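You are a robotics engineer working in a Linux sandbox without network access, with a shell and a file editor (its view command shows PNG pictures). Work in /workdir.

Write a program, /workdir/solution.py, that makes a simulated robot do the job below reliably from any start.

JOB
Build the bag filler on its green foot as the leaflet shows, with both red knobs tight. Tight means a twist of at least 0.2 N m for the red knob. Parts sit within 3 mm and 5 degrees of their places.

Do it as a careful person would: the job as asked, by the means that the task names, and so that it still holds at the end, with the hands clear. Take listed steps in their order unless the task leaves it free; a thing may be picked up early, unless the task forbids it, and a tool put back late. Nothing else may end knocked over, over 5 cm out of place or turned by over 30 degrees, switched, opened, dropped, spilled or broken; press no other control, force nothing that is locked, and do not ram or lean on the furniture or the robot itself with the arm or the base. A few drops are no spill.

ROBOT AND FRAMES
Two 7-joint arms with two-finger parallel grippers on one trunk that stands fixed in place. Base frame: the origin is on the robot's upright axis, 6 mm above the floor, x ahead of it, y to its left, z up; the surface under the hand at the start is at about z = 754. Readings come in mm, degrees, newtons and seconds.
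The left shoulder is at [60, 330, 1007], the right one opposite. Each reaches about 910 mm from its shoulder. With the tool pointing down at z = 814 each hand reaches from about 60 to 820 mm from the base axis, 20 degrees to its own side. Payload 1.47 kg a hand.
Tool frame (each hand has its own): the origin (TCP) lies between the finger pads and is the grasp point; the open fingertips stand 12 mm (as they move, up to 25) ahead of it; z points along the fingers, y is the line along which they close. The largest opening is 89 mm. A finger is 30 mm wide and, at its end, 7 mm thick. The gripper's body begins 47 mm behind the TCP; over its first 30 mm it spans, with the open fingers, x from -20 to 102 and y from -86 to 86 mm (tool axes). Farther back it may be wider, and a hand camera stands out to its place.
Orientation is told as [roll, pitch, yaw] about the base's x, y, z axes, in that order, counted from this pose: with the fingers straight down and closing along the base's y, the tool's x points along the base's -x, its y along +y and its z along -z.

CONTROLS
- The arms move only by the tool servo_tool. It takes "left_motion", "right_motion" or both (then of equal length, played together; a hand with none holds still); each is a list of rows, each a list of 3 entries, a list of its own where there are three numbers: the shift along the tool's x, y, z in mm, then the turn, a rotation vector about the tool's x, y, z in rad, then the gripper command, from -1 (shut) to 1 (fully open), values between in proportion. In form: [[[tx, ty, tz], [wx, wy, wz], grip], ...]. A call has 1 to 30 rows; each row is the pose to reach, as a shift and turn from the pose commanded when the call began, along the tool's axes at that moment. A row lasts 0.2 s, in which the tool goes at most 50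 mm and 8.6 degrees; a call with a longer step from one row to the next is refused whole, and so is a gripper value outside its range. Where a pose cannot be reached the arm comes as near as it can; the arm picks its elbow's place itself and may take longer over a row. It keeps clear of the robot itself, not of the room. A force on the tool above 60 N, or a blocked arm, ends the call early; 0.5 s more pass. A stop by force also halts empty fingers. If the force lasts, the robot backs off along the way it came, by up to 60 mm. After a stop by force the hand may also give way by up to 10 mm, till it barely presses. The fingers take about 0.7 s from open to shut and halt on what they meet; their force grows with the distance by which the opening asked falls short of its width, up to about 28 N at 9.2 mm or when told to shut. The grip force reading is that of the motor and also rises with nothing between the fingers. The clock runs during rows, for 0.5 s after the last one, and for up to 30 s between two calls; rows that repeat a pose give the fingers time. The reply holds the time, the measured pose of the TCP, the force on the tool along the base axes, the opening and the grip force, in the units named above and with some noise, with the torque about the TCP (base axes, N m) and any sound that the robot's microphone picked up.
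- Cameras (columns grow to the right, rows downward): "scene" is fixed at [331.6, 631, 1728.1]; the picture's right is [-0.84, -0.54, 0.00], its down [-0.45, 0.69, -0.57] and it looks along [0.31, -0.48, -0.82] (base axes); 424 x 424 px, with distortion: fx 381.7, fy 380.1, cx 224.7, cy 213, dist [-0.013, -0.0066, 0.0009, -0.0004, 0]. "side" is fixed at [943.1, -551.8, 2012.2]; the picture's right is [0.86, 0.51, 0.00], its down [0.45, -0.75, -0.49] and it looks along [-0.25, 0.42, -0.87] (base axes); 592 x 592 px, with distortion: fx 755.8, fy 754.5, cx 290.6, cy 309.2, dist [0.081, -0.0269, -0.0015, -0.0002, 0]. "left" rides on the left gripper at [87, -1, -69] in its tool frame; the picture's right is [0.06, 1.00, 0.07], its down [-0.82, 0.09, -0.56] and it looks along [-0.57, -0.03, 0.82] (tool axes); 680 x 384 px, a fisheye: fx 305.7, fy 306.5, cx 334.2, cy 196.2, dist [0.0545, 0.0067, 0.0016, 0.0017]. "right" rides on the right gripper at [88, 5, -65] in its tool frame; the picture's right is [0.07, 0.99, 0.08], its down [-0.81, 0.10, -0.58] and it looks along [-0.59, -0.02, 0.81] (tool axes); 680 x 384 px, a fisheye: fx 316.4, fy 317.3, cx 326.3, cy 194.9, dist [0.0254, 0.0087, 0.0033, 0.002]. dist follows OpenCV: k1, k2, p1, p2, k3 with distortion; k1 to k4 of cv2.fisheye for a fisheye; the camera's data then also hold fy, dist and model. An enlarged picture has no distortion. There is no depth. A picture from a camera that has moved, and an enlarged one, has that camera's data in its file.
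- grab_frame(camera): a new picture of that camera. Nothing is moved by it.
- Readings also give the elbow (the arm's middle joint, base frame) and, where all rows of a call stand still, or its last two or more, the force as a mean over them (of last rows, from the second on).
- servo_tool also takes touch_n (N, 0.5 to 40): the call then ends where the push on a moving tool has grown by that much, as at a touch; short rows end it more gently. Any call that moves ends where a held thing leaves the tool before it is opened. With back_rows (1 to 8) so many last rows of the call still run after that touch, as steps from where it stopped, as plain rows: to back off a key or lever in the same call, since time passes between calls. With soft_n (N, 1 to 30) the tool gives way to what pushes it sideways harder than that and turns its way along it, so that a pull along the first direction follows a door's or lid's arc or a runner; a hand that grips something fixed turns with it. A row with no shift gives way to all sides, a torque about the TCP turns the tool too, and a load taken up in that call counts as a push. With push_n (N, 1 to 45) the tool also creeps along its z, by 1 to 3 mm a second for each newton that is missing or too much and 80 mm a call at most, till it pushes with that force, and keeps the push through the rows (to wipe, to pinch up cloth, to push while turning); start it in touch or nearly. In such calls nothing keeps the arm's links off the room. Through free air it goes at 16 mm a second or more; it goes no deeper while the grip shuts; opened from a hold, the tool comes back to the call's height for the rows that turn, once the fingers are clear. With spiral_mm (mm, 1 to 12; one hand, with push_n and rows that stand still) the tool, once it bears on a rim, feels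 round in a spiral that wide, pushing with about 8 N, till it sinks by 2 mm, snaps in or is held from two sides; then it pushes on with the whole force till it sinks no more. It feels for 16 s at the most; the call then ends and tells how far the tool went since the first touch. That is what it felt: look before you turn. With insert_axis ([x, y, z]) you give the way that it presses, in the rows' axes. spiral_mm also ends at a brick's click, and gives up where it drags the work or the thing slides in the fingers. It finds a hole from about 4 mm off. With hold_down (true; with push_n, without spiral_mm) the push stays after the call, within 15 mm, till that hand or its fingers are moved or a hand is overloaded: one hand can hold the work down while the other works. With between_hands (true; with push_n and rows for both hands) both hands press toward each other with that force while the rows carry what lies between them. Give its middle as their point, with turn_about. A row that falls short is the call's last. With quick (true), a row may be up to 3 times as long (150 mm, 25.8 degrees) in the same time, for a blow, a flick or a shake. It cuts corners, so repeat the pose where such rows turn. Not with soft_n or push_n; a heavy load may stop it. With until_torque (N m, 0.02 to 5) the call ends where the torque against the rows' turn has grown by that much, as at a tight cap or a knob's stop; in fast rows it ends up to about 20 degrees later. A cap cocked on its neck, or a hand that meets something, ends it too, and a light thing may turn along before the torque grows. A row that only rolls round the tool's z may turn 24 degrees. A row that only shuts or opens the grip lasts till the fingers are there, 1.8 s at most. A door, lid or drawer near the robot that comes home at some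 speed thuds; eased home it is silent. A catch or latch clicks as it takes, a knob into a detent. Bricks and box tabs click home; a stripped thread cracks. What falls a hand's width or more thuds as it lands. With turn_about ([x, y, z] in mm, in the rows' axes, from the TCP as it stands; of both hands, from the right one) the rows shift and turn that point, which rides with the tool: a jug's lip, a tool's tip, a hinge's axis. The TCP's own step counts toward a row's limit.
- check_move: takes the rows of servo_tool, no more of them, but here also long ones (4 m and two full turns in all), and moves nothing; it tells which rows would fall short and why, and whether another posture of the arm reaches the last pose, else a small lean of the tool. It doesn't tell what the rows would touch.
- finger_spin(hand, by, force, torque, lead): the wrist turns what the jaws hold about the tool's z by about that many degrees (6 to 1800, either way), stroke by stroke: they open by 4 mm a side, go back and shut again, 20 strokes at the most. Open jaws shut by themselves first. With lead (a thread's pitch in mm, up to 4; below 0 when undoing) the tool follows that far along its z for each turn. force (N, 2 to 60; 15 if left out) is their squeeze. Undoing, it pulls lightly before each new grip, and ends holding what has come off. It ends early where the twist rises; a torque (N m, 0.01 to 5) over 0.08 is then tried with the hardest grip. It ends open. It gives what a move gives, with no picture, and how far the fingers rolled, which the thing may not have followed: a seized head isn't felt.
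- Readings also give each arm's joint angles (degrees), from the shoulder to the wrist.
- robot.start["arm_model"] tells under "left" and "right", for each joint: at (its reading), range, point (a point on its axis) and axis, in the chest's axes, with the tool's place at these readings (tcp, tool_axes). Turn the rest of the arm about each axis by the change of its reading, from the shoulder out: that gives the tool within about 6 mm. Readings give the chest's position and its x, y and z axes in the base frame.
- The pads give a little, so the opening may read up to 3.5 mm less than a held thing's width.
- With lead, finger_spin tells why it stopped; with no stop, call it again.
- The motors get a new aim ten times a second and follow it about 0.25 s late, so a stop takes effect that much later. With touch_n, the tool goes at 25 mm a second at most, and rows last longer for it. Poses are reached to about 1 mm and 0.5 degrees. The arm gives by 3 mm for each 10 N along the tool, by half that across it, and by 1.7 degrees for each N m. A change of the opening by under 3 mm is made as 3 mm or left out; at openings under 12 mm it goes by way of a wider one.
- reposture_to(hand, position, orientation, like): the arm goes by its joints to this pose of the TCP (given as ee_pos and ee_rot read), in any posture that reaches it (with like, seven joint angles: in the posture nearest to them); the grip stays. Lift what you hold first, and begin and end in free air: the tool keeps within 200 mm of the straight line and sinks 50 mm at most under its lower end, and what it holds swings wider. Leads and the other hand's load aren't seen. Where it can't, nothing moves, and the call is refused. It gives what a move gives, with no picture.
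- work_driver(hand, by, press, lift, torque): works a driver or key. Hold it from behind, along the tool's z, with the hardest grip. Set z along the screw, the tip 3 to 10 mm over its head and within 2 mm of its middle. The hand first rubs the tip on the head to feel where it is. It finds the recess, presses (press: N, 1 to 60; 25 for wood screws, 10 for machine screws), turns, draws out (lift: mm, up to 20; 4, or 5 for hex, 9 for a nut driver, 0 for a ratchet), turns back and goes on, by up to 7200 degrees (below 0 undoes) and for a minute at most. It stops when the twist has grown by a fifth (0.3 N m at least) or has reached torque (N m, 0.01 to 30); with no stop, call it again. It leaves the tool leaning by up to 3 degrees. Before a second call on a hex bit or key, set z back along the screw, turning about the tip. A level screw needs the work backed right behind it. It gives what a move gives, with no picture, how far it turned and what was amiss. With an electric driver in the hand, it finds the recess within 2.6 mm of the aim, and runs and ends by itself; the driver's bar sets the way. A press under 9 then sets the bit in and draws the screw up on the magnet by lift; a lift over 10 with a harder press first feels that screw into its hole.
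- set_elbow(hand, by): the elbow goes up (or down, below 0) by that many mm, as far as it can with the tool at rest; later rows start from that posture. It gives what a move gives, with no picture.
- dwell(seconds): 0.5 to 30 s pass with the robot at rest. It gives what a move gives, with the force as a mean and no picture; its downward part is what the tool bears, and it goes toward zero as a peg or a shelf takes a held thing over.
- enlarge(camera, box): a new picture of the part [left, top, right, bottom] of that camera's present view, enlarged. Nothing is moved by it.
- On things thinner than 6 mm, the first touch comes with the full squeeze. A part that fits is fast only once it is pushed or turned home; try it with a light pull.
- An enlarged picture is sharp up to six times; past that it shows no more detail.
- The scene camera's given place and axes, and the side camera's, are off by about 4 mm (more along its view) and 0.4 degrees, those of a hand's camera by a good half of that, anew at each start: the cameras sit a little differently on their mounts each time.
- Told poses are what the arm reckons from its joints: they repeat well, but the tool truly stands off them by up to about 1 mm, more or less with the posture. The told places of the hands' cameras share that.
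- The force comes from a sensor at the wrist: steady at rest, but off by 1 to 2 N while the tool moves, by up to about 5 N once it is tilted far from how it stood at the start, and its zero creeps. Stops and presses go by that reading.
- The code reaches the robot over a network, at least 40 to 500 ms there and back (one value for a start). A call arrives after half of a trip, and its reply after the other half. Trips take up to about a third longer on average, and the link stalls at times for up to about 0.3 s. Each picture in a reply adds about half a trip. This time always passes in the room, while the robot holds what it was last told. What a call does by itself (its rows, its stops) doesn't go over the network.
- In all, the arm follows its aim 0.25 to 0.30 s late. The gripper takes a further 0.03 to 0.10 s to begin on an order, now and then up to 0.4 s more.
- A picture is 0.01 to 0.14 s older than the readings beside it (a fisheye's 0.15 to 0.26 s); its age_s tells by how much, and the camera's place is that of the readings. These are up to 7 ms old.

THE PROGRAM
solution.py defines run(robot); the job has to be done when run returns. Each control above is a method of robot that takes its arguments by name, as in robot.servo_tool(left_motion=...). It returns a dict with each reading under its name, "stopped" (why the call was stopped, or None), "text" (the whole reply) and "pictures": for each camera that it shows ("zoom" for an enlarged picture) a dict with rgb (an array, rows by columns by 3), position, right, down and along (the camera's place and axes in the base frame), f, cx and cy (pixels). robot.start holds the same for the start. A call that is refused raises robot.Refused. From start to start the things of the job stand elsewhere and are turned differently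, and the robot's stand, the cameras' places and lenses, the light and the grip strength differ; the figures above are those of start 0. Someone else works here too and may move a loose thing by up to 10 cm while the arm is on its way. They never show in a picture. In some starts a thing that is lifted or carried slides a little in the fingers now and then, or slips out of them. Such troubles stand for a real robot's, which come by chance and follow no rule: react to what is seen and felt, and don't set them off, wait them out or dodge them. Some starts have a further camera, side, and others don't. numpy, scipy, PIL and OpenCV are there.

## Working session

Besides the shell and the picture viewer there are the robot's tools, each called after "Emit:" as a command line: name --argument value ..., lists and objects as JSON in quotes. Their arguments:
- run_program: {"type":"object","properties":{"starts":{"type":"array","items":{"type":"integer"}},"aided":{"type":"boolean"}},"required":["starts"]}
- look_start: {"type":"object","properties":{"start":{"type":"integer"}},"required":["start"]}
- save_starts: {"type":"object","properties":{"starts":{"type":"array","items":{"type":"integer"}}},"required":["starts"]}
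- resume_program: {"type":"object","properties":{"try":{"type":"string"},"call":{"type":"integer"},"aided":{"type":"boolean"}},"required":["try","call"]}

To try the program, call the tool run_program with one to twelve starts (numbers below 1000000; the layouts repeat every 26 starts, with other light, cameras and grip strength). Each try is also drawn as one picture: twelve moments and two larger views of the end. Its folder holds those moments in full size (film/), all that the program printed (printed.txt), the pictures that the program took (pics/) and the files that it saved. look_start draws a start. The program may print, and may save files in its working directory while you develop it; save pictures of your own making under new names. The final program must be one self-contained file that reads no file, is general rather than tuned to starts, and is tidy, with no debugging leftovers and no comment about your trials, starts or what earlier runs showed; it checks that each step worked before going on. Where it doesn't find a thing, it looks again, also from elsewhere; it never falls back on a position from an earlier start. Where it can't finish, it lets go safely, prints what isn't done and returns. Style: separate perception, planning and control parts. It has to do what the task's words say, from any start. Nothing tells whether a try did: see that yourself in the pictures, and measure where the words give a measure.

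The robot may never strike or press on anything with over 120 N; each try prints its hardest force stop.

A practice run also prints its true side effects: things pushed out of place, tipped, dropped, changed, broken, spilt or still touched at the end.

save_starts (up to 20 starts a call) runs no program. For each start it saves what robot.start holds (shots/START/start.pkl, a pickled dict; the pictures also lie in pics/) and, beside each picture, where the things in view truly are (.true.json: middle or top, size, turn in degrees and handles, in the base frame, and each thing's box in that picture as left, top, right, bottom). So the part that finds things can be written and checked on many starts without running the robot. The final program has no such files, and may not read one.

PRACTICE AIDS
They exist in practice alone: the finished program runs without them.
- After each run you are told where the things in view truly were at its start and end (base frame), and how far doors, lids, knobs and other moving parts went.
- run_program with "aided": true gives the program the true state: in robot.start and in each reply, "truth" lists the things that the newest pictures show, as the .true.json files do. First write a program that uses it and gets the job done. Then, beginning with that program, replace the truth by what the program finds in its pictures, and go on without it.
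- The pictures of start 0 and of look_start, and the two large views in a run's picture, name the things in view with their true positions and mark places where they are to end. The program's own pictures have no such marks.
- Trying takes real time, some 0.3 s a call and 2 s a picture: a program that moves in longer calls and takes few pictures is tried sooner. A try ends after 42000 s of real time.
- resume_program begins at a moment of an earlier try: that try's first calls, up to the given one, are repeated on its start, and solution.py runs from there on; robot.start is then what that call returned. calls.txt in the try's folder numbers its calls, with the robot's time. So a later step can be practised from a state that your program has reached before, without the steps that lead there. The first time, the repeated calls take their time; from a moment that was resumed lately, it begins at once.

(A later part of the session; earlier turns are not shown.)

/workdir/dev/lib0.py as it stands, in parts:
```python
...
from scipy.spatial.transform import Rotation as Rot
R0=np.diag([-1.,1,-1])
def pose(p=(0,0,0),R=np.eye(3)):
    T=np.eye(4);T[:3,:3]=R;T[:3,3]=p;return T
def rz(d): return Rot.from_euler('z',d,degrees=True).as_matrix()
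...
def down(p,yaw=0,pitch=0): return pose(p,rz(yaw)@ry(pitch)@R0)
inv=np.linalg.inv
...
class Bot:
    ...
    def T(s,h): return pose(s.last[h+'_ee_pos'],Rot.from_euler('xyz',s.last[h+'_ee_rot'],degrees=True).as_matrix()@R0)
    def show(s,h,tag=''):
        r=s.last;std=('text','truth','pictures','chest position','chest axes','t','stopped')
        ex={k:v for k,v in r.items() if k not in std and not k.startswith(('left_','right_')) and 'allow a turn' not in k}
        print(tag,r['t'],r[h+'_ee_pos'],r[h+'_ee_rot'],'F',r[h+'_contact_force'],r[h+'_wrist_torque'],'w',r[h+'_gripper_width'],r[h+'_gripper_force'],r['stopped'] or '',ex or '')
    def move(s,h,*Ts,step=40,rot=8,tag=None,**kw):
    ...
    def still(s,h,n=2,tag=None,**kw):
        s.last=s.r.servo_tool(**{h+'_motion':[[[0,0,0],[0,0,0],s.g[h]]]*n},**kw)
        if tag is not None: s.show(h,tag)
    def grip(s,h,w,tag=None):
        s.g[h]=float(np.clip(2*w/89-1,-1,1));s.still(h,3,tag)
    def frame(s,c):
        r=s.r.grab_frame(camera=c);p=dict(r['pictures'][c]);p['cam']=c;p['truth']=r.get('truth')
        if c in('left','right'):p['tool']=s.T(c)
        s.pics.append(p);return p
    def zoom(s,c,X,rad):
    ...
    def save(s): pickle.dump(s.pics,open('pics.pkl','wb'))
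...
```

Emit:
run_program --starts '[13]' --aided true

```text
start 13: the program ran to its end; ended at 546 s after 153 calls; force stops 0; side effects: fl knob1 is still touched; picture: runs/005_start13/film.png
truly, at the start (base frame, mm): green filler foot middle [557.0, 5.0, 771.0], turned -29.0 degrees; square leg middle [556.0, 259.0, 830.0], turned 77.0 degrees; square leg middle [541.0, 191.0, 830.0], turned 77.0 degrees; white bag cup middle [664.0, -298.0, 810.0], turned 90.0 degrees; green bridge plate middle [473.0, -261.0, 776.0], turned 103.0 degrees; orange hopper middle [587.0, -177.0, 812.0], turned -89.0 degrees; red knob middle [491.0, 253.0, 783.0], turned 12.0 degrees; red knob middle [499.0, 208.0, 783.0], turned -94.0 degrees; leg block middle [524.0, 230.0, 763.0], turned -103.0 degrees; hopper board middle [555.0, -234.0, 776.0], turned -77.0 degrees; bag filler leaflet middle [720.0, 455.0, 886.0], turned -90.0 degrees
truly, at the end (base frame, mm): green filler foot middle [558.0, 3.0, 771.0], turned -34.0 degrees; square leg middle [654.0, -35.0, 814.0], turned 103.0 degrees; square leg middle [400.0, 303.0, 948.0], turned 73.0 degrees; white bag cup middle [559.0, 3.0, 814.0], turned -33.0 degrees; green bridge plate middle [557.0, -59.0, 814.0], turned -166.0 degrees; orange hopper middle [563.0, 4.0, 877.0], turned -28.0 degrees; red knob middle [610.0, -46.0, 874.0], turned 142.0 degrees; red knob middle [399.0, 304.0, 1023.0], turned 28.0 degrees; leg block middle [524.0, 230.0, 763.0], turned -103.0 degrees; hopper board middle [554.0, -234.0, 776.0], turned -77.0 degrees; white counting dish middle [344.0, -630.0, 769.0], turned -141.0 degrees; kitchen scale tare button middle [475.0, -637.0, 772.0], slid to -0.0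 (shut 0.0, open 2.0); bag filler leaflet middle [720.0, 455.0, 886.0], turned -90.0 degrees; kitchen scale middle [575.0, -616.0, 762.0], turned -110.0 degrees
truly, parts that move: kitchen scale tare button slides from 0 (shut) to 2 (open) mm: -0 at the start, -0 to -0 on the way, -0 at the end; carton flap turns from 0 (shut) to 80 (open) degrees: -0.1 at the start, -0.1 to -0.1 on the way, -0.1 at the end
.8  
hopper 527.9 [543.5, -176.1, 1064.2] [-0.1, -0.1, -90.1] F [-0.3, 0.5, 0.1] [-0.06, -0.04, 0.0] w 6.7 28.0  
fine 533.7 [535.4, -33.1, 1011.5] [0.0, -0.3, -29.7] F [-0.2, 0.5, 0.0] [-0.07, -0.02, 0.0] w 6.7 28.3  
ins 539.6 [536.2, -32.8, 964.1] [-0.3, 0.4, -29.7] F [-0.3, 0.7, 0.0] [-0.1, -0.03, 0.0] w 6.7 27.9  
open 541.2 [536.3, -32.8, 964.1] [-0.3, 0.4, -29.7] F [-0.2, 0.7, 0.2] [-0.09, -0.04, 0.0] w 20.0 0.2  
[{'name': 'green filler foot', 'centre': [558.0, 3.0, 771.0], 'size': [210.0, 110.0, 37.0], 'yaw': -34.0, 'tilt': 0, 'foot_top_z': [753.0, 790.0]}, {'name': 'square leg', 'centre': [654.0, -35.0, 814.0], 'size': [18.0, 18.0, 142.0], 'yaw': 103.0, 'tilt': 37, 'foot_top_z': [752.0, 876.0]}, {'name': 'square leg', 'centre': [400.0, 303.0, 948.0], 'size': [18.0, 18.0, 142.0], 'yaw': 73.0, 'tilt': 1, 'foot_top_z': [877.0, 1019.0]}, {'name': 'white bag cup', 'centre': [559.0, 3.0, 814.0], 'size': [52.0, 52.0, 99.0], 'yaw': -33.0, 'tilt': 0, 'foot_top_z': [765.0, 864.0]}, {'name': 'green bridge plate', 'centre': [557.0, -59.0, 814.0], 'size': [190.0, 52.0, 10.0], 'yaw': -166.0, 'tilt': 37, 'foot_top_z': [753.0, 875.0]}, {'name': 'orange hopper', 'centre': [563.0, 4.0, 877.0], 'size': [90.0, 90.0, 97.0], 'yaw': -28.0, 'tilt': 0, 'foot_top_z': [829.0, 926.0]}, {'name': 'red knob', 'centre': [610.0, -46.0, 874.0], 'size': [31.0, 30.0, 21.0], 'yaw': 142.0, 'tilt':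 37, 'foot_top_z': [853.0, 895.0]}, {'name': 'red knob', 'centre': [399.0, 304.0, 1023.0], 'size': [31.0, 30.0, 21.0], 'yaw': 28.0, 'tilt': 1, 'foot_top_z': [1012.0, 1034.0]}, {'name': 'leg block', 'centre': [524.0, 230.0, 763.0], 'size': [130.0, 100.0, 20.0], 'yaw': -103.0, 'tilt': 0, 'foot_top_z': [753.0, 773.0]}, {'name': 'hopper board', 'centre': [554.0, -234.0, 776.0], 'size': [200.0, 200.0, 46.0], 'yaw': -77.0, 'tilt': 0, 'foot_top_z': [753.0, 799.0]}, {'name': 'white counting dish', 'centre': [344.0, -630.0, 769.0], 'size': [120.0, 117.0, 32.0], 'yaw': -141.0, 'tilt': 0, 'foot_top_z': [753.0, 785.0]}, {'name': 'kitchen scale tare button', 'centre': [475.0, -637.0, 772.0], 'handles': [[475.0, -637.0, 773.0]], 'moves': 'slides', 'axis': [0.0, 0.0, -1.0], 'now': -0.0, 'shut_open': [0.0, 2.0]}, {'name': 'bag filler leaflet', 'centre': [720.0, 455.0, 886.0], 'size': [420.0, 193.0, 265.0], 'yaw': -90.0, 'tilt': 0, 'foot_top_z': [753.0, 1018.0]}, {'name': 'kitchen scale', 'centre': [575.0, -616.0, 762.0], 'size': [170.0, 220.0, 18.0], 'yaw': -110.0, 'tilt': 0, 'foot_top_z': [753.0, 771.0]}]
```

```bash
cd /workdir; grep -v -E "^(left|right|chest|t:)" runs/005_start13/printed.txt | cut -c1-420 | head -90
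```

```text
fine 11.8 [555.7, 258.3, 871.7] [-0.3, -0.1, 167.2] F [0.0, 0.1, 0.0] [-0.01, 0.01, 0.01] w 45.1 0.1  
empty 13.5 [555.7, 258.3, 871.7] [-0.3, -0.1, 167.2] F [-0.1, -0.1, -0.3] [0.01, -0.01, 0.0] w 45.1 0.0  
grip 15.3 [555.7, 258.3, 871.7] [-0.2, -0.1, 167.2] F [0.0, -0.3, -0.1] [0.0, 0.01, 0.0] w 17.9 27.6  
lift 16.8 [556.7, 258.4, 891.0] [-0.1, 0.1, 166.9] F [0.1, 0.0, -1.6] [0.0, 0.02, 0.01] w 17.9 27.8  
leg 20.2 [555.6, 258.1, 1039.0] [-0.1, 0.1, 166.9] F [-0.1, -0.1, -1.8] [0.02, -0.01, 0.02] w 17.9 28.0  
fine 26.5 [626.5, -34.7, 909.8] [0.5, 0.2, 150.5] F [0.2, -0.1, -1.7] [0.0, 0.03, 0.01] w 17.9 27.8  
ins 32.1 [626.5, -34.4, 877.5] [-0.2, 0.0, 150.5] F [-0.2, 0.1, 0.3] [-0.04, 0.08, 0.02] w 17.9 27.6 stopped in row 19 (left hand): the force on the tool changed by as much as was asked; the commanded pose now lies on the row's line, as far along as the tool got {'stopped in row 19 (left hand)': "the force on the tool changed by as much as was asked; the commanded pose now lies on the row's line, as far along as the 
push15 34.5 [626.8, -34.3, 877.5] [-0.1, 0.0, 150.4] F [-5.1, 3.4, 13.4] [0.08, 0.41, -0.01] w 17.9 28.2  
push30 36.8 [628.1, -34.8, 877.7] [-0.2, 0.6, 150.5] F [-10.0, 6.5, 28.0] [0.16, 0.43, 0.02] w 17.9 28.0  
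open 39.2 [628.2, -34.7, 877.7] [-0.2, 0.6, 150.5] F [-0.2, 0.1, 0.3] [-0.01, -0.03, 0.01] w 45.1 0.1  
fine 48.5 [541.0, 191.3, 871.1] [0.0, 0.4, 166.8] F [-0.2, 0.2, -0.1] [-0.02, -0.03, 0.01] w 45.1 0.0  
empty 50.3 [540.9, 191.3, 870.9] [0.0, 0.4, 166.8] F [0.0, 0.4, 0.0] [-0.05, -0.01, 0.01] w 45.1 0.0  
grip 52.0 [540.9, 191.4, 871.0] [0.0, 0.4, 166.8] F [0.1, 0.5, 0.0] [-0.01, 0.01, 0.01] w 17.9 27.8  
lift 53.8 [541.3, 191.1, 891.0] [0.0, -0.4, 166.8] F [0.0, 0.1, -1.6] [-0.01, -0.01, 0.0] w 17.9 28.1  
leg 57.1 [540.2, 190.4, 1038.7] [0.1, 0.0, 167.4] F [-0.3, 0.1, -1.4] [-0.02, -0.06, 0.0] w 17.9 27.5  
fine 62.2 [488.2, 44.5, 910.4] [0.4, -0.2, 150.5] F [0.1, 0.3, -1.7] [-0.03, 0.01, 0.0] w 17.9 28.3  
ins 67.4 [488.0, 44.4, 877.1] [0.0, -0.1, 150.5] F [0.0, 0.6, 0.0] [0.01, -0.05, 0.0] w 17.9 27.5 stopped in row 19 (left hand): the force on the tool changed by as much as was asked; the commanded pose now lies on the row's line, as far along as the tool got {'stopped in row 19 (left hand)': "the force on the tool changed by as much as was asked; the commanded pose now lies on the row's line, as far along as the too
push15 69.7 [488.3, 44.1, 877.1] [0.0, -0.3, 150.5] F [-4.3, 2.6, 13.3] [0.27, 0.3, -0.01] w 17.9 28.2  
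push30 72.1 [489.1, 43.1, 877.0] [0.1, 0.0, 150.5] F [-10.4, 6.5, 28.4] [0.34, 0.37, 0.0] w 17.9 27.7  
open 74.5 [489.1, 43.0, 877.0] [0.1, 0.0, 150.5] F [0.0, 0.1, 0.3] [-0.02, -0.01, 0.0] w 45.1 0.1  
fine 84.5 [664.2, -298.6, 853.4] [-0.1, 0.2, -89.4] F [0.2, 0.1, 0.0] [0.0, 0.02, -0.01] w 88.8 0.1  
empty 86.2 [664.2, -298.6, 853.4] [-0.1, 0.2, -89.4] F [0.1, 0.2, -0.1] [-0.02, 0.01, -0.01] w 88.8 0.2  
grip 88.0 [664.3, -298.8, 853.3] [0.0, -0.1, -89.7] F [0.1, 0.1, -0.2] [-0.01, 0.02, -0.01] w 50.9 1.9  
grip 89.6 [664.3, -298.8, 853.4] [0.0, -0.1, -89.7] F [0.1, 0.2, 0.0] [-0.02, 0.01, 0.0] w 50.9 26.0  
cup 93.2 [663.5, -298.0, 1041.5] [0.0, -0.1, -89.7] F [0.4, 0.3, -0.7] [-0.03, 0.05, -0.01] w 50.9 26.4  
fine 103.2 [557.5, 5.1, 873.6] [-0.2, 0.1, 150.7] F [0.0, 0.1, -0.5] [-0.01, 0.01, -0.01] w 50.9 26.4  
ins 107.0 [557.2, 5.2, 857.2] [-0.1, 0.0, 150.6] F [-0.2, 0.2, 0.4] [-0.03, 0.06, -0.01] w 50.9 26.3 stopped in row 10 (right hand): the force on the tool changed by as much as was asked; the commanded pose now lies on the row's line, as far along as the tool got {'stopped in row 10 (right hand)': "the force on the tool changed by as much as was asked; the commanded pose now lies on the row's line, as far along as th
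open 108.6 [557.2, 5.2, 857.2] [-0.1, 0.0, 150.6] F [0.2, 0.2, -0.2] [-0.03, 0.03, 0.0] w 70.1 0.1  
fine 120.3 [473.6, -260.8, 791.4] [0.3, 0.0, -76.2] F [0.0, 0.4, -0.2] [-0.06, -0.01, 0.0] w 74.9 0.1  
empty 122.0 [473.6, -260.7, 791.4] [0.4, 0.0, -76.2] F [0.1, 0.4, -0.2] [-0.06, 0.02, 0.0] w 74.9 0.0  
grip 123.8 [473.5, -260.8, 791.3] [0.3, 0.0, -76.2] F [0.0, 0.2, -0.3] [0.05, 0.06, 0.01] w 52.0 28.4  
plate 127.5 [473.2, -262.1, 1021.4] [0.1, 0.2, -76.2] F [0.3, 0.2, -2.1] [-0.02, 0.04, -0.01] w 52.0 27.7  
fine 134.6 [557.7, 4.8, 933.3] [0.2, 0.3, -29.6] F [0.2, -0.2, -2.1] [0.03, 0.02, -0.01] w 52.0 27.7  
ins 139.4 [556.8, 5.6, 910.4] [-0.1, -0.1, -29.5] F [0.2, 0.2, -1.9] [-0.01, 0.06, 0.0] w 52.0 28.3 stopped in row 14 (right hand): the force on the tool changed by as much as was asked; the commanded pose now lies on the row's line, as far along as the tool got {'stopped in row 14 (right hand)': "the force on the tool changed by as much as was asked; the commanded pose now lies on the row's line, as far along as the
spiral 156.8 [557.2, 3.6, 910.2] [0.1, -0.3, -30.6] F [1.0, 0.5, 5.2] [-0.06, -0.06, 0.13] w 52.0 27.7  {'the right tool went since the first touch': [-0.5, -2.1, 0.0]}
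open 158.9 [557.1, 3.4, 910.3] [0.0, -0.2, -30.6] F [0.1, 0.4, -0.3] [-0.05, 0.02, -0.01] w 75.5 0.1  
fine 177.3 [490.6, 252.6, 800.7] [0.2, 0.2, 100.2] F [-0.2, 0.4, -0.2] [-0.06, -0.02, 0.0] w 45.1 0.0  
grip 179.1 [490.6, 252.2, 800.9] [-0.1, 0.1, 100.2] F [-0.3, 0.5, 0.1] [-0.09, -0.06, 0.0] w 30.7 27.8  
fine 187.4 [626.4, -35.1, 940.1] [-0.1, 0.0, 120.1] F [0.1, 0.7, 0.0] [-0.1, 0.02, 0.0] w 30.7 27.5  
ins 190.6 [627.1, -35.4, 933.8] [0.0, 0.0, 119.8] F [-0.4, 0.5, 0.4] [-0.05, -0.07, -0.01] w 30.7 27.7 stopped in row 11 (left hand): the force on the tool changed by as much as was asked; the commanded pose now lies on the row's line, as far along as the tool got {'stopped in row 11 (left hand)': "the force on the tool changed by as much as was asked; the commanded pose now lies on the row's line, as far along as th
spiral 208.1 [625.5, -35.9, 933.9] [-0.6, 0.3, 119.8] F [2.0, 1.7, 5.8] [0.09, -0.24, 0.03] w 30.7 27.5  {'the left tool went since the first touch': [-1.5, -0.9, 0.1]}
spin 272.7 [625.3, -32.0, 931.9] [0.7, -0.2, -20.0] F [-0.2, 0.7, 0.0] [-0.1, -0.04, 0.0] w 45.6 0.0  {'fingers rolled': 1040.0, 'strokes': 7}
fingers rolled: 1040.0
strokes: 7
[([557.0, 5.0, 771.0], -29.0, 0, {}), ([627.0, -34.0, 913.0], 74.0, 0, {}), ([499.0, 208.0, 783.0], -94.0, 0, {})]
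spin 332.8 [626.0, -35.4, 930.2] [-0.1, -0.5, 51.4] F [-0.3, 0.5, -0.2] [-0.07, -0.06, 0.01] w 45.1 0.1 the twist at the wrist rose to the torque asked for {'fingers rolled': 670.0, 'strokes': 6}

[([557.0, 5.0, 771.0], -29.0, 0, {}), ([627.0, -34.0, 910.0], 83.0, 0, {}), ([499.0, 208.0, 783.0], -94.0, 0, {})]
fine 353.2 [499.3, 207.5, 800.6] [-0.2, -0.2, 99.9] F [-0.3, 0.7, -0.4] [-0.1, -0.04, 0.0] w 44.8 0.1  
grip 354.8 [498.7, 207.0, 800.8] [0.1, -0.1, 100.1] F [-0.2, 0.6, 0.0] [-0.1, -0.04, 0.01] w 30.7 27.6  
fine 362.1 [487.9, 44.2, 940.3] [0.0, -0.1, 120.1] F [-0.4, 0.6, -0.3] [-0.09, -0.06, 0.0] w 30.7 28.0  
ins 365.4 [487.6, 44.3, 933.7] [0.3, 0.0, 120.1] F [-0.5, 0.3, 0.0] [-0.11, -0.05, 0.0] w 30.7 27.9 stopped in row 11 (left hand): the force on the tool changed by as much as was asked; the commanded pose now lies on the row's line, as far along as the tool got {'stopped in row 11 (left hand)': "the force on the tool changed by as much as was asked; the commanded pose now lies on the row's line, as far along as the t
spiral 382.7 [485.8, 43.8, 933.6] [-0.4, 0.6, 119.1] F [1.9, 0.6, 4.0] [-0.13, -0.26, 0.02] w 30.7 27.8  {'the left tool went since the first touch': [-2.3, -0.3, 0.1]}
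spin 447.2 [487.6, 44.6, 932.2] [0.6, -0.1, -9.9] F [-0.2, 0.6, 0.0] [-0.07, -0.05, 0.0] w 45.1 0.0  {'fingers rolled': 1030.0, 'strokes': 7}

[([557.0, 5.0, 771.0], -29.0, 0, {}), ([610.0, -46.0, 874.0], 142.0, 37, {}), ([487.0, 45.0, 913.0], -20.0, 0, {})]
spin 507.1 [487.4, 43.6, 931.3] [0.4, -1.3, 49.2] F [-0.2, 0.7, -0.2] [-0.08, -0.04, 0.0] w 45.6 0.0 the twist at the wrist rose to the torque asked for {'fingers rolled': 716.0, 'strokes': 6}

[([558.0, 3.0, 771.0], -34.0, 0, {}), ([610.0, -46.0, 874.0], 142.0, 37, {}), ([491.0, 47.0, 910.0], -7.0, 0, {})]
fine 521.1 [543.7, -177.9, 868.0] [-0.1, 0.0, -90.2] F [-0.4, 0.4, 0.2] [-0.05, -0.06, 0.0] w 24.8 0.1  
empty 522.9 [543.8, -177.7, 868.0] [-0.1, 0.0, -90.1] F [-0.3, 0.4, 0.1] [-0.05, -0.04, 0.0] w 24.8 0.1  
grip 524.4 [543.7, -177.8, 867.9] [0.3, 0.2, -90.1] F [-0.3, 0.3, 0.1] [-0.04, -0.02, -0.01] w 6.7 27.8  
hopper 527.9 [543.5, -176.1, 1064.2] [-0.1, -0.1, -90.1] F [-0.3, 0.5, 0.1] [-0.06, -0.04, 0.0] w 6.7 28.0  
fine 533.7 [535.4, -33.1, 1011.5] [0.0, -0.3, -29.7] F [-0.2, 0.5, 0.0] [-0.07, -0.02, 0.0] w 6.7 28.3  
ins 539.6 [536.2, -32.8, 964.1] [-0.3, 0.4, -29.7] F [-0.3, 0.7, 0.0] [-0.1, -0.03, 0.0] w 6.7 27.9  
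open 541.2 [536.3, -32.8, 964.1] [-0.3, 0.4, -29.7] F [-0.2, 0.7, 0.2] [-0.09, -0.04, 0.0] w 20.0 0.2  
[{'name': 'green filler foot', 'centre': [558.0, 3.0, 771.0], 'size': [210.0, 110.0, 37.0], 'yaw': -34.0, 'tilt': 0, 'foot_top_z': [753.0, 790.0]}, {'name': 'square leg', 'centre': [654.0, -35.0, 814.0], 'size': [18.0, 18.0, 142.0], 'yaw': 103.0, 'tilt': 37, 'foot_top_z': [752.0, 876.0]}, {'name': 'square leg', 'centre': [400.0, 303.0, 948.0], 'size': [18.0, 18.0, 142.0], 'yaw': 73.0, 'tilt': 1, 'foot_top_z': [877.0,
```

```bash
cd /workdir; python3 - <<'E'
s=open('dev/lib0.py').read()
s=s.replace("and 'allow a turn' not in k}","and 'allow a turn' not in k and not k.startswith('stopped')}").replace("r['stopped'] or '',ex or '')","(r['stopped'] or '')[:90],ex or '')")
s=s.replace("R0=np.diag","import builtins\ndef print(*a): builtins.print(*a,file=open('log.txt','a'))\nR0=np.diag",1)
open('dev/lib0.py','w').write(s)
E
cat > dev/e3.py <<'E'
def run(robot):
    b=Bot(robot);F=np.array([557.27,4.98,753]);fy=-29.6;ex=rz(fy)[:,0];up=lambda z:np.array([0,0,z])
    def weigh(h,tag): b.last=robot.dwell(seconds=1.0);b.show(h,tag)
    def fine(h,T): b.move(h,T);b.move(h,T,tag='fine')
    b.move('right',down([350,-350,1050],-30));h='left'
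    # finger length at several openings
    for w in (89,70,50,30,15,0):
        b.move(h,down([400,130,790],90));b.grip(h,w);b.move(h,down([400,130,755],90),step=1,touch_n=3,tag='len%d'%w)
    b.move(h,down([400,130,900],90))
    Q=F-80*ex;b.grip(h,55);b.move(h,down(Q+up(150),fy+90));fine(h,down(Q+up(39),fy+90));b.grip(h,0,'grip')
    for z in (1,2,3,5,8,0): b.move(h,down(Q+up(39+z),fy+90),step=1);weigh(h,'lift%d'%z)
    for i in range(1,5): b.move(h,down(Q+up(39)+[-15*i,0,0],fy+90),step=5,tag='drag')
    for i in range(1,5): b.move(h,down(F+[-60-10*i,0,0]-80*rz(fy+12*i)[:,0]+up(39),fy+90+12*i),step=5,rot=3,tag='turn')
    b.grip(h,55,'open');b.move(h,down([400,130,900],90))
    # tracking of small moves
    for d in ([.3,0,0],[.3,0,0],[.3,0,0],[-.5,0,0],[-.5,0,0],[0,.5,0],[0,.5,0],[0,0,0],[0,0,0],[0,0,5],[0,0,5],[0,0,-5],[0,0,-5],[0,0,20],[0,0,-20],[0,0,20],[0,0,-20]):
        b.last=robot.servo_tool(left_motion=[[d,[0,0,0],b.g[h]]]);b.show(h,str(d));print('   ',b.last['left_joint angles'])
    weigh(h,'dwell');weigh(h,'dwell')
    def chk(T):
        D=inv(b.T(h))@T;return robot.check_move(left_motion=[[list(D[:3,3]),list(Rot.from_matrix(D[:3,:3]).as_rotvec()),1]])['text']
    for z in (800,940,1040):
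        for tilt in (0,30,60):
            lo,hi=600,1000
            for i in range(7):
                m=(lo+hi)/2;t=chk(down([60+m*np.cos(-.4),330+m*np.sin(-.4),z],180-23,tilt))
                if 'every row' in t: lo=m
                else: hi=m;bad=t
            print(z,tilt,lo,bad)
    print(chk(down([450,-330,1000],100)));print(chk(down([200,0,850],100)));print(chk(down([450,200,850],160,-45)));print(chk(down([550,200,850],160,-45)));print(chk(down([550,200,850],70,45)))
E
cat dev/lib0.py dev/e3.py > solution.py
```

```text
(no output)
```

Emit:
run_program --starts '[13]' --aided true

```text
start 13: the program ran to its end; ended at 129 s after 134 calls; force stops 0; side effects: none; picture: runs/006_start13/film.png
truly, at the start (base frame, mm): green filler foot middle [557.0, 5.0, 771.0], turned -29.0 degrees; square leg middle [556.0, 259.0, 830.0], turned 77.0 degrees; square leg middle [541.0, 191.0, 830.0], turned 77.0 degrees; white bag cup middle [664.0, -298.0, 810.0], turned 90.0 degrees; green bridge plate middle [473.0, -261.0, 776.0], turned 103.0 degrees; orange hopper middle [587.0, -177.0, 812.0], turned -89.0 degrees; red knob middle [491.0, 253.0, 783.0], turned 12.0 degrees; red knob middle [499.0, 208.0, 783.0], turned -94.0 degrees; leg block middle [524.0, 230.0, 763.0], turned -103.0 degrees; hopper board middle [555.0, -234.0, 776.0], turned -77.0 degrees; bag filler leaflet middle [720.0, 455.0, 886.0], turned -90.0 degrees
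truly, at the end (base frame, mm): green filler foot middle [458.0, -2.0, 771.0], turned 11.0 degrees; square leg middle [556.0, 259.0, 830.0], turned 77.0 degrees; square leg middle [541.0, 191.0, 830.0], turned 77.0 degrees; white bag cup middle [664.0, -298.0, 810.0], turned 90.0 degrees; green bridge plate middle [473.0, -261.0, 776.0], turned 103.0 degrees; orange hopper middle [587.0, -177.0, 812.0], turned -89.0 degrees; red knob middle [491.0, 253.0, 783.0], turned 12.0 degrees; red knob middle [499.0, 208.0, 783.0], turned -94.0 degrees; leg block middle [524.0, 230.0, 763.0], turned -103.0 degrees; hopper board middle [555.0, -234.0, 776.0], turned -77.0 degrees; white counting dish middle [344.0, -630.0, 769.0], turned -141.0 degrees; kitchen scale tare button middle [475.0, -637.0, 772.0], slid to -0.0 (shut 0.0, open 2.0); carton flap middle [794.0, 46.0, 755.0], turned to -0.1 degrees (shut 0.0, open 80.0); kitchen scale middle [575.0, -616.0, 762.0], turned -110.0 degrees
truly, parts that move: kitchen scale tare button slides from 0 (shut) to 2 (open) mm: -0 at the start, -0 to -0 on the way, -0 at the end; carton flap turns from 0 (shut) to 80 (open) degrees: -0.1 at the start, -0.1 to -0.1 on the way, -0.1 at the end
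```

```bash
cd /workdir; cut -c1-200 runs/006_start13/log.txt
```

```text
len89 12.8 [400.7, 129.7, 765.3] [0.0, 0.2, 90.1] F [0.4, 0.1, -0.1] [-0.01, 0.05, 0.02] w 88.8 0.0 stopped in row 28 (left hand): the force on the tool changed by as much as was asked; the  
len70 20.2 [399.2, 129.6, 771.9] [0.3, -0.2, 90.1] F [-0.7, 0.3, 1.3] [-0.01, -0.02, 0.01] w 70.1 0.0 stopped in row 21 (left hand): the force on the tool changed by as much as was asked; the  
len50 26.8 [400.0, 129.9, 775.9] [-0.4, 0.0, 90.1] F [0.0, -0.1, 0.6] [0.01, 0.05, 0.01] w 49.9 0.0 stopped in row 17 (left hand): the force on the tool changed by as much as was asked; the  
len30 32.9 [400.4, 129.9, 777.9] [0.2, -0.1, 89.7] F [0.2, 0.2, 0.0] [-0.03, 0.02, 0.0] w 30.1 0.0 stopped in row 14 (left hand): the force on the tool changed by as much as was asked; the  
len15 38.8 [400.1, 129.8, 778.5] [-0.1, 0.3, 90.2] F [-0.1, 0.0, 0.4] [-0.01, -0.03, 0.01] w 14.7 0.1 stopped in row 14 (left hand): the force on the tool changed by as much as was asked; the  
len0 45.1 [399.8, 130.0, 777.1] [0.2, -0.1, 89.9] F [0.0, 0.2, 0.4] [-0.01, 0.01, 0.0] w 0.0 22.8 stopped in row 15 (left hand): the force on the tool changed by as much as was asked; the  
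fine 52.3 [487.9, 44.1, 792.5] [-0.1, -0.3, 60.4] F [0.0, 0.3, 0.2] [-0.05, -0.01, 0.0] w 55.2 0.1  
grip 54.1 [487.5, 45.1, 792.6] [0.3, 0.2, 60.5] F [-3.1, 2.4, 2.1] [-0.05, 0.22, 0.16] w 32.0 27.9  
lift1 57.0 [487.2, 45.0, 792.5] [0.0, -0.2, 60.5] F [-0.1, 3.4, 0.3] [0.05, 0.06, 0.25] w 32.0 28.1  
lift2 59.9 [487.2, 43.8, 792.6] [-0.2, -0.2, 60.4] F [-1.0, 3.3, -5.7] [-0.23, 0.02, 0.4] w 32.0 28.1  
lift3 63.0 [488.1, 43.9, 793.8] [0.1, 0.0, 60.1] F [-1.8, 0.5, -9.5] [0.31, 0.26, -0.07] w 32.0 27.4  
lift5 66.3 [488.2, 44.5, 795.6] [0.6, 0.0, 60.0] F [0.5, -0.2, -11.8] [0.22, 0.46, -0.03] w 32.0 28.0  
lift8 69.8 [486.7, 45.6, 798.8] [1.2, 0.2, 60.6] F [-0.3, -0.3, -13.9] [0.51, 0.89, -0.08] w 32.0 27.9  
lift0 73.7 [488.4, 43.8, 793.5] [-0.4, -0.1, 60.6] F [-0.1, 1.2, -12.1] [0.3, 0.63, 0.18] w 32.0 27.9  
drag 75.2 [473.8, 44.0, 792.8] [-0.7, -0.3, 60.5] F [1.9, 1.7, -9.1] [0.15, 0.35, 0.2] w 32.0 28.1  
drag 76.8 [459.4, 44.9, 793.2] [-0.6, 0.0, 60.5] F [1.5, 1.5, -8.2] [0.28, -0.16, 0.3] w 32.0 28.0  
drag 78.4 [443.3, 44.1, 793.1] [-0.6, 0.3, 60.7] F [5.1, -0.5, -6.5] [0.09, 0.21, 0.33] w 32.0 28.2  
drag 79.9 [428.8, 44.3, 793.2] [-0.4, -0.2, 60.5] F [6.1, 0.6, -4.1] [0.15, -0.06, 0.32] w 32.0 28.1  
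turn 81.7 [409.2, 27.3, 792.7] [0.2, 0.3, 70.9] F [3.2, 0.1, -1.2] [-0.2, 0.06, -0.46] w 32.0 28.4  
turn 83.5 [396.5, 13.4, 792.0] [0.2, -0.1, 84.0] F [3.1, -1.8, -2.0] [-0.08, 0.0, -0.62] w 33.3 28.5  
turn 85.3 [388.2, -1.7, 790.1] [0.3, -0.4, 96.7] F [2.8, 2.1, -0.6] [-0.29, 0.11, -0.57] w 34.7 28.1  
turn 86.8 [380.5, -19.9, 790.0] [0.1, -0.1, 108.4] F [1.8, -0.3, -6.5] [-0.06, -0.05, -0.3] w 35.5 27.6  
open 89.0 [380.5, -20.2, 790.0] [0.1, -0.1, 108.7] F [0.0, 0.3, 0.0] [-0.05, 0.0, 0.0] w 55.2 0.1  
[0.3, 0, 0] 93.3 [398.5, 129.0, 901.9] [0.0, 0.0, 90.4] F [-0.1, 0.2, -0.1] [-0.02, -0.01, 0.0] w 55.2 0.0  
    [73.4, -12.8, -41.6, 138.5, -10.8, 51.7, -50.4]
[0.3, 0, 0] 94.3 [398.5, 129.0, 901.9] [0.0, 0.0, 90.4] F [0.1, 0.2, 0.0] [-0.02, 0.01, 0.0] w 55.2 0.1  
    [73.4, -12.8, -41.6, 138.5, -10.8, 51.7, -50.4]
[0.3, 0, 0] 95.3 [398.5, 129.0, 901.9] [0.0, 0.0, 90.4] F [0.0, 0.2, -0.2] [-0.03, 0.01, 0.0] w 55.2 0.0  
    [73.4, -12.8, -41.6, 138.5, -10.8, 51.7, -50.4]
[-0.5, 0, 0] 96.2 [398.5, 129.0, 901.9] [0.0, 0.0, 90.4] F [0.0, 0.1, 0.0] [-0.02, 0.0, 0.0] w 55.2 0.0  
    [73.4, -12.8, -41.6, 138.5, -10.8, 51.7, -50.4]
[-0.5, 0, 0] 97.2 [397.9, 129.6, 902.0] [0.0, 0.1, 90.4] F [-0.1, -0.1, -0.2] [0.02, -0.02, -0.01] w 55.2 0.0  
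    [73.3, -13.1, -41.6, 138.6, -11.0, 51.7, -50.3]
[0, 0.5, 0] 98.2 [397.9, 129.6, 901.9] [0.0, 0.0, 90.4] F [0.0, 0.1, 0.0] [-0.01, 0.01, 0.0] w 55.2 0.1  
    [73.3, -13.0, -41.6, 138.6, -11.0, 51.7, -50.3]
[0, 0.5, 0] 99.2 [397.9, 129.6, 902.0] [0.0, 0.0, 90.4] F [-0.1, -0.1, 0.0] [0.02, -0.01, -0.01] w 55.2 0.1  
    [73.3, -13.0, -41.6, 138.6, -11.0, 51.7, -50.3]
[0, 0, 0] 100.2 [397.9, 129.6, 902.0] [0.0, 0.0, 90.4] F [0.0, -0.1, -0.1] [0.02, 0.0, 0.0] w 55.2 0.1  
    [73.3, -13.0, -41.6, 138.6, -11.0, 51.7, -50.3]
[0, 0, 0] 101.1 [397.9, 129.6, 902.0] [0.0, 0.0, 90.4] F [0.0, -0.1, -0.1] [0.01, 0.0, 0.0] w 55.2 0.1  
    [73.3, -13.0, -41.6, 138.6, -11.0, 51.7, -50.3]
[0, 0, 5] 102.1 [397.7, 130.5, 897.4] [0.0, 0.0, 90.4] F [0.1, 0.1, -0.1] [-0.01, 0.0, 0.01] w 55.2 0.0  
    [73.2, -12.6, -41.7, 139.2, -10.8, 50.8, -50.5]
[0, 0, 5] 103.0 [397.8, 130.2, 891.9] [0.0, 0.0, 90.4] F [-0.1, 0.2, 0.0] [-0.03, 0.0, 0.02] w 55.2 0.1  
    [73.3, -11.8, -42.0, 139.6, -10.3, 49.8, -50.9]
[0, 0, -5] 104.0 [397.5, 129.9, 897.4] [-0.1, 0.1, 90.5] F [-0.1, 0.0, -0.5] [0.0, -0.02, 0.01] w 55.2 0.0  
    [75.9, -13.2, -44.2, 139.2, -11.8, 50.8, -49.6]
[0, 0, -5] 105.0 [397.0, 130.2, 902.2] [-0.1, 0.2, 90.5] F [0.2, 0.2, 0.0] [-0.04, 0.02, -0.01] w 55.2 0.0  
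    [75.5, -14.0, -43.7, 139.0, -12.2, 51.7, -49.2]
[0, 0, 20] 105.9 [396.7, 130.4, 882.2] [0.0, 0.1, 90.5] F [-0.2, 0.6, 0.0] [-0.07, -0.04, 0.01] w 55.2 0.0  
    [75.9, -11.2, -44.7, 140.6, -10.5, 47.8, -50.7]
[0, 0, -20] 106.9 [397.5, 130.3, 902.1] [-0.2, 0.2, 90.5] F [-0.2, 0.6, 0.0] [-0.09, -0.03, 0.0] w 55.2 0.1  
    [75.0, -13.8, -43.2, 138.9, -11.9, 51.6, -49.5]
[0, 0, 20] 108.0 [397.7, 130.3, 881.8] [-0.1, 0.2, 90.5] F [-0.1, 0.3, 0.0] [-0.05, -0.02, 0.01] w 55.2 0.0  
    [75.3, -11.0, -44.2, 140.5, -10.2, 47.7, -51.0]
[0, 0, -20] 109.0 [396.9, 130.2, 902.5] [-0.2, 0.2, 90.5] F [-0.1, 0.3, -0.1] [-0.05, -0.01, 0.0] w 55.2 0.0  
    [74.4, -13.9, -42.6, 139.0, -11.8, 51.6, -49.5]
dwell 110.7 [396.9, 130.3, 902.2] [-0.1, 0.2, 90.5] F [0.1, 0.2, -0.1] [-0.03, 0.02, 0.0] w 55.2 0.1  
dwell 112.5 [396.9, 130.3, 902.2] [-0.1, 0.2, 90.5] F [-0.3, 0.1, -0.1] [-0.01, -0.04, 0.01] w 55.2 0.1  
800 0 725.0 left hand would fall short: row 1 (row 1: the arm is stretched; short by 5.0 mm and 1.0 degrees; no clear posture reaches the last pose from here; it does with the tool turned by [-6.0, -1
800 30 837.5 left hand would fall short: row 1 (row 1: the arm is stretched; short by 6.0 mm and 1.0 degrees; no clear posture reaches the last pose from here)
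800 60 884.375 left hand would fall short: row 1 (row 1: the arm is stretched; short by 9.0 mm and 1.0 degrees; no clear posture reaches the last pose from here)
940 0 703.125 left hand would fall short: row 1 (row 1: the arm is stretched; short by 7.0 mm and 1.0 degrees; no clear posture reaches the last pose from here; it does with the tool turned by [-6.0, 
940 30 831.25 left hand would fall short: row 1 (row 1: the arm is stretched; short by 8.0 mm and 1.0 degrees; no clear posture reaches the last pose from here; it does with the tool turned by [-12.0,
940 60 900.0 left hand would fall short: row 1 (row 1: the arm is stretched; short by 6.0 mm and 1.0 degrees; no clear posture reaches the last pose from here)
1040 0 665.625 left hand would fall short: row 1 (row 1: the arm is stretched; short by 7.0 mm and 1.0 degrees; no clear posture reaches the last pose from here; it does with the tool turned by [-6.0,
1040 30 806.25 left hand would fall short: row 1 (row 1: the arm is stretched; short by 8.0 mm and 1.0 degrees; no clear posture reaches the last pose from here; it does with the tool turned by [-6.0,
1040 60 893.75 left hand would fall short: row 1 (row 1: the arm is stretched; short by 6.0 mm and 1.0 degrees; no clear posture reaches the last pose from here)
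left hand would fall short: row 1 (row 1: the arm is stretched; short by 92.0 mm and 2.0 degrees; no clear posture reaches the last pose from here)
every row is in reach
every row is in reach
every row is in reach
every row is in reach
```

```bash
cd /workdir; cat > dev/e4.py <<'E'
SH={'left':np.array([60,330,1007.]),'right':np.array([60,-330,1007.])}
def swing(z):
    a=np.cross([0,0,-1.],z);n=np.linalg.norm(a)
    return a/max(n,1e-9)*np.arctan2(n,-z[2])
def bearing(h,p,z):
    w=p-247*z-SH[h];return np.degrees(np.arctan2(w[1],w[0]))
def build(h,p,sw,roll):
    S=Rot.from_rotvec(sw).as_matrix();return pose(p,S@rz(roll+bearing(h,p,-S[:,2]))@R0)
def split(h,T):
    sw=swing(T[:3,2]);M=Rot.from_rotvec(sw).as_matrix().T@T[:3,:3]@R0
    return T[:3,3],sw,(np.degrees(np.arctan2(M[1,0],M[0,0]))-bearing(h,T[:3,3],T[:3,2]))%360
def slack(h,T):
    v=T[:3,3]-247*T[:3,2]-SH[h];a=v@T[:3,2];return 649-np.hypot(a,np.linalg.norm(v-a*T[:3,2])-76)
def go(b,h,T):
    p0,s0,r0=split(h,b.T(h));j=180+b.last[h+'_joint angles'][6]*(1 if h=='left' else -1);r0=j+(r0-j+180)%360-180
    p1,s1,r1=split(h,T);n=int(max(np.linalg.norm(p1-p0)/45,(abs(r1-r0)+np.degrees(np.linalg.norm(s1-s0))+np.linalg.norm(p1-p0)/6)/8))+1
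    Ts=[build(h,p0+(p1-p0)*i/n,s0+(s1-s0)*i/n,r0+(r1-r0)*i/n) for i in range(1,n+1)]+[T,T];A=b.T(h)
    for k in range(0,len(Ts),18):
        rows=[]
        for Q in Ts[k:k+18]:
            D=inv(A)@Q;rows.append([list(D[:3,3]),list(Rot.from_matrix(D[:3,:3]).as_rotvec()),b.g[h]])
        b.last=b.r.servo_tool(**{h+'_motion':rows});A=Q
        if b.last['stopped']: break
    b.show(h,'go');print('    roll',round(r1),b.last[h+'_joint angles'],b.last[h+'_elbow'],np.round(T[:3,3]))
def run(robot):
    b=Bot(robot);print(list(robot.start['pictures']))
    for h,s in(('left',1),('right',-1)):
        T=b.T(h);T[2,3]=max(T[2,3],1085);b.move(h,T)
        go(b,h,down([560,s*200,1085],180,30))
    for h in SH:
        b.zoom(h,b.T(h)[:3,3]+10*b.T(h)[:3,2],62)['tag']='open';b.pics[-1]['w']=b.last[h+'_gripper_width'];b.grip(h,0);b.still(h,2)
        b.zoom(h,b.T(h)[:3,3]+15*b.T(h)[:3,2],35)['tag']='shut';b.pics[-1]['w']=b.last[h+'_gripper_width']
    tr={}
    for c in robot.start['pictures']:
        p=b.frame(c);p['tag']='survey'
        for t in p['truth']: tr[t['name'],tuple(t['centre'])]=t
    for h,s in(('left',1),('right',-1)): go(b,h,down([380,s*400,1085],180,0))
    for h,names in(('left',('square leg','knob','foot')),('right',('plate','orange','cup'))):
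        b.grip(h,70)
        for nm in names:
            t=[t for t in tr.values() if nm in t['name']][0];P=np.array(t['centre'])
            for roll in(140,220):
                for tilt in(0,15,30,45):
                    o=P-SH[h];o[2]=0;o/=np.linalg.norm(o);z=o*np.sin(np.radians(tilt))-np.array([0,0,np.cos(np.radians(tilt))])
                    T=build(h,P-z*(975-P[2])/-z[2],swing(z),roll)
                    if slack(h,T)>15:break
                go(b,h,T);q=b.zoom(h,P,max(t['size'])*.6+25)
                if q: q['tag']=nm;q['at']=P;q['w']=70
        go(b,h,down([380,(1 if h=='left' else -1)*400,1085],180,0))
    b.save()
E
cat dev/lib0.py dev/e4.py > solution.py
```

```text
(no output)
```

Emit:
run_program --starts '[26,32,34,42,50,51]' --aided true

```text
start 26: the program ran to its end; ended at 91 s after 52 calls; force stops 0; side effects: none; picture: runs/007_start26/film.png
truly, at the start (base frame, mm): green filler foot middle [698.0, -2.0, 772.0], turned -138.0 degrees; square leg middle [651.0, 272.0, 830.0], turned 99.0 degrees; square leg middle [663.0, 203.0, 830.0], turned -167.0 degrees; white bag cup middle [709.0, -329.0, 811.0], turned 0.0 degrees; green bridge plate middle [598.0, -274.0, 773.0], turned -35.0 degrees; orange hopper middle [755.0, -200.0, 811.0], turned -99.0 degrees; red knob middle [605.0, 257.0, 784.0], turned -126.0 degrees; red knob middle [603.0, 180.0, 784.0], turned 169.0 degrees; leg block middle [632.0, 234.0, 764.0], turned -81.0 degrees
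truly, at the end (base frame, mm): green filler foot middle [698.0, -2.0, 772.0], turned -138.0 degrees; square leg middle [651.0, 272.0, 830.0], turned 99.0 degrees; square leg middle [663.0, 203.0, 830.0], turned -167.0 degrees; white bag cup middle [709.0, -329.0, 811.0], turned 0.0 degrees; green bridge plate middle [598.0, -274.0, 773.0], turned -35.0 degrees; orange hopper middle [755.0, -200.0, 811.0], turned -99.0 degrees; red knob middle [605.0, 257.0, 784.0], turned -126.0 degrees; red knob middle [603.0, 180.0, 784.0], turned 169.0 degrees; white counting dish middle [398.0, -633.0, 770.0], turned -39.0 degrees; leg block middle [632.0, 234.0, 764.0], turned -81.0 degrees
truly, parts that move: carton flap turns from 0 (shut) to 80 (open) degrees: -0.1 at the start, -0.1 to -0.1 on the way, -0.1 at the end

start 32: the program ran to its end; ended at 94 s after 51 calls; force stops 0; side effects: none; picture: runs/007_start32/film.png
truly, at the start (base frame, mm): green filler foot middle [703.0, 231.0, 771.0], turned 6.0 degrees; square leg middle [655.0, 457.0, 830.0], turned 82.0 degrees; square leg middle [648.0, 387.0, 830.0], turned -94.0 degrees; white bag cup middle [798.0, -77.0, 810.0], turned -157.0 degrees; green bridge plate middle [713.0, -28.0, 776.0], turned 105.0 degrees; orange hopper middle [825.0, 25.0, 812.0], turned 136.0 degrees; red knob middle [590.0, 466.0, 783.0], turned 11.0 degrees; red knob middle [589.0, 405.0, 783.0], turned -36.0 degrees; leg block middle [627.0, 425.0, 763.0], turned -96.0 degrees; hopper board middle [790.0, -30.0, 776.0], turned -80.0 degrees
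truly, at the end (base frame, mm): green filler foot middle [703.0, 231.0, 771.0], turned 6.0 degrees; square leg middle [655.0, 457.0, 830.0], turned 82.0 degrees; square leg middle [648.0, 387.0, 830.0], turned -94.0 degrees; white bag cup middle [798.0, -77.0, 810.0], turned -157.0 degrees; green bridge plate middle [713.0, -28.0, 776.0], turned 105.0 degrees; orange hopper middle [825.0, 25.0, 812.0], turned 136.0 degrees; red knob middle [590.0, 466.0, 783.0], turned 11.0 degrees; red knob middle [589.0, 405.0, 783.0], turned -36.0 degrees; white counting dish middle [602.0, -395.0, 769.0], turned -59.0 degrees; leg block middle [627.0, 425.0, 763.0], turned -96.0 degrees
truly, parts that move: carton flap turns from 0 (shut) to 80 (open) degrees: -0.1 at the start, -0.1 to -0.1 on the way, -0.1 at the end

start 34: the program ran to its end; ended at 86 s after 52 calls; force stops 0; side effects: none; picture: runs/007_start34/film.png
truly, at the start (base frame, mm): green filler foot middle [720.0, 108.0, 774.0], turned -42.0 degrees; square leg middle [610.0, 326.0, 833.0], turned 111.0 degrees; square leg middle [640.0, 263.0, 833.0], turned -66.0 degrees; white bag cup middle [781.0, -331.0, 781.0], turned -5.0 degrees; green bridge plate middle [639.0, -172.0, 779.0], turned 78.0 degrees; orange hopper middle [739.0, -166.0, 812.0], turned -128.0 degrees; red knob middle [546.0, 320.0, 786.0], turned 167.0 degrees; red knob middle [580.0, 258.0, 786.0], turned 89.0 degrees; hopper board middle [702.0, -155.0, 779.0], turned -87.0 degrees; leg block middle [602.0, 284.0, 766.0], turned -65.0 degrees
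truly, at the end (base frame, mm): green filler foot middle [720.0, 108.0, 774.0], turned -42.0 degrees; square leg middle [610.0, 326.0, 833.0], turned 111.0 degrees; square leg middle [640.0, 263.0, 833.0], turned -66.0 degrees; white bag cup middle [781.0, -331.0, 781.0], turned -5.0 degrees; green bridge plate middle [639.0, -172.0, 779.0], turned 78.0 degrees; orange hopper middle [739.0, -166.0, 812.0], turned -128.0 degrees; red knob middle [546.0, 320.0, 786.0], turned 167.0 degrees; red knob middle [580.0, 258.0, 786.0], turned 89.0 degrees; white counting dish middle [479.0, -554.0, 772.0], turned -98.0 degrees; leg block middle [602.0, 284.0, 766.0], turned -65.0 degrees
truly, parts that move: carton flap turns from 0 (shut) to 80 (open) degrees: -0.1 at the start, -0.1 to -0.1 on the way, -0.1 at the end; kitchen scale tare button slides from 0 (shut) to 2 (open) mm: -0 at the start, -0 to -0 on the way, -0 at the end

start 42: the program ran to its end; ended at 92 s after 51 calls; force stops 0; side effects: none; picture: runs/007_start42/film.png
truly, at the start (base frame, mm): green filler foot middle [563.0, -135.0, 774.0], turned 173.0 degrees; square leg middle [596.0, 43.0, 832.0], turned 38.0 degrees; square leg middle [541.0, 0.0, 832.0], turned 33.0 degrees; white bag cup middle [657.0, -449.0, 813.0], turned -73.0 degrees; green bridge plate middle [537.0, -354.0, 778.0], turned 50.0 degrees; orange hopper middle [674.0, -230.0, 787.0], turned -126.0 degrees; red knob middle [546.0, 89.0, 786.0], turned 178.0 degrees; red knob middle [510.0, 32.0, 786.0], turned 161.0 degrees; leg block middle [553.0, 41.0, 765.0], turned -141.0 degrees; hopper board middle [609.0, -397.0, 778.0], turned -115.0 degrees
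truly, at the end (base frame, mm): green filler foot middle [563.0, -135.0, 774.0], turned 173.0 degrees; square leg middle [596.0, 43.0, 832.0], turned 38.0 degrees; square leg middle [541.0, 0.0, 832.0], turned 33.0 degrees; white bag cup middle [657.0, -449.0, 813.0], turned -73.0 degrees; green bridge plate middle [537.0, -354.0, 778.0], turned 50.0 degrees; orange hopper middle [674.0, -230.0, 787.0], turned -126.0 degrees; red knob middle [546.0, 89.0, 786.0], turned 178.0 degrees; red knob middle [510.0, 32.0, 786.0], turned 161.0 degrees; hopper board middle [609.0, -397.0, 778.0], turned -115.0 degrees; kitchen scale tare button middle [448.0, -695.0, 774.0], slid to -0.0 (shut 0.0, open 2.0)
truly, parts that move: carton flap turns from 0 (shut) to 80 (open) degrees: -0.1 at the start, -0.1 to -0.1 on the way, -0.1 at the end; kitchen scale tare button slides from 0 (shut) to 2 (open) mm: -0 at the start, -0 to -0 on the way, -0 at the end

start 50: the simulator could not run this start; take another

start 51: the program ran to its end; ended at 106 s after 51 calls; force stops 0; side effects: none; picture: runs/007_start51/film.png
truly, at the start (base frame, mm): green filler foot middle [686.0, -152.0, 787.0], turned 7.0 degrees; square leg middle [661.0, 53.0, 846.0], turned 95.0 degrees; square leg middle [666.0, -17.0, 846.0], turned -83.0 degrees; white bag cup middle [668.0, -483.0, 826.0], turned 76.0 degrees; green bridge plate middle [597.0, -409.0, 792.0], turned 82.0 degrees; orange hopper middle [727.0, -404.0, 828.0], turned -121.0 degrees; red knob middle [613.0, 29.0, 799.0], turned -126.0 degrees; red knob middle [601.0, -23.0, 799.0], turned -28.0 degrees; leg block middle [638.0, 16.0, 779.0], turned -86.0 degrees; hopper board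 middle [666.0, -427.0, 792.0], turned -116.0 degrees
truly, at the end (base frame, mm): green filler foot middle [686.0, -152.0, 787.0], turned 7.0 degrees; square leg middle [661.0, 53.0, 846.0], turned 95.0 degrees; square leg middle [666.0, -17.0, 846.0], turned -83.0 degrees; white bag cup middle [668.0, -483.0, 826.0], turned 76.0 degrees; green bridge plate middle [597.0, -409.0, 792.0], turned 82.0 degrees; orange hopper middle [727.0, -404.0, 828.0], turned -121.0 degrees; red knob middle [613.0, 29.0, 799.0], turned -126.0 degrees; red knob middle [601.0, -23.0, 799.0], turned -28.0 degrees; hopper board middle [666.0, -427.0, 792.0], turned -116.0 degrees
truly, parts that move: carton flap turns from 0 (shut) to 80 (open) degrees: -0.1 at the start, -0.1 to -0.1 on the way, -0.1 at the end; kitchen scale tare button slides from 0 (shut) to 2 (open) mm: -0 at the start, -0 to -0 on the way, -0 at the end
```

```bash
cd /workdir; ls runs; for d in runs/*/; do [ -f $d/log.txt ] && head -1 $d/log.txt | cut -c1-80; done; grep -h -i -E "stop|short|refus" runs/0{07,08,09,10,11,12}*/log.txt | cut -c1-250 | head
```

```text
003_start11
004_start13
005_start13
006_start13
007_start26
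007_start32
007_start34
007_start42
007_start51
len89 12.8 [400.7, 129.7, 765.3] [0.0, 0.2, 90.1] F [0.4, 0.1, -0.1] [-0.01, 0.0
['scene', 'right', 'left', 'side']
['scene', 'right', 'left', 'side']
['scene', 'right', 'left', 'side']
['scene', 'right', 'left', 'side']
['scene', 'right', 'left', 'side']grep: runs/008*/log.txt: No such file or directory
grep: runs/009*/log.txt: No such file or directory
grep: runs/010*/log.txt: No such file or directory
grep: runs/011*/log.txt: No such file or directory
grep: runs/012*/log.txt: No such file or directory
```

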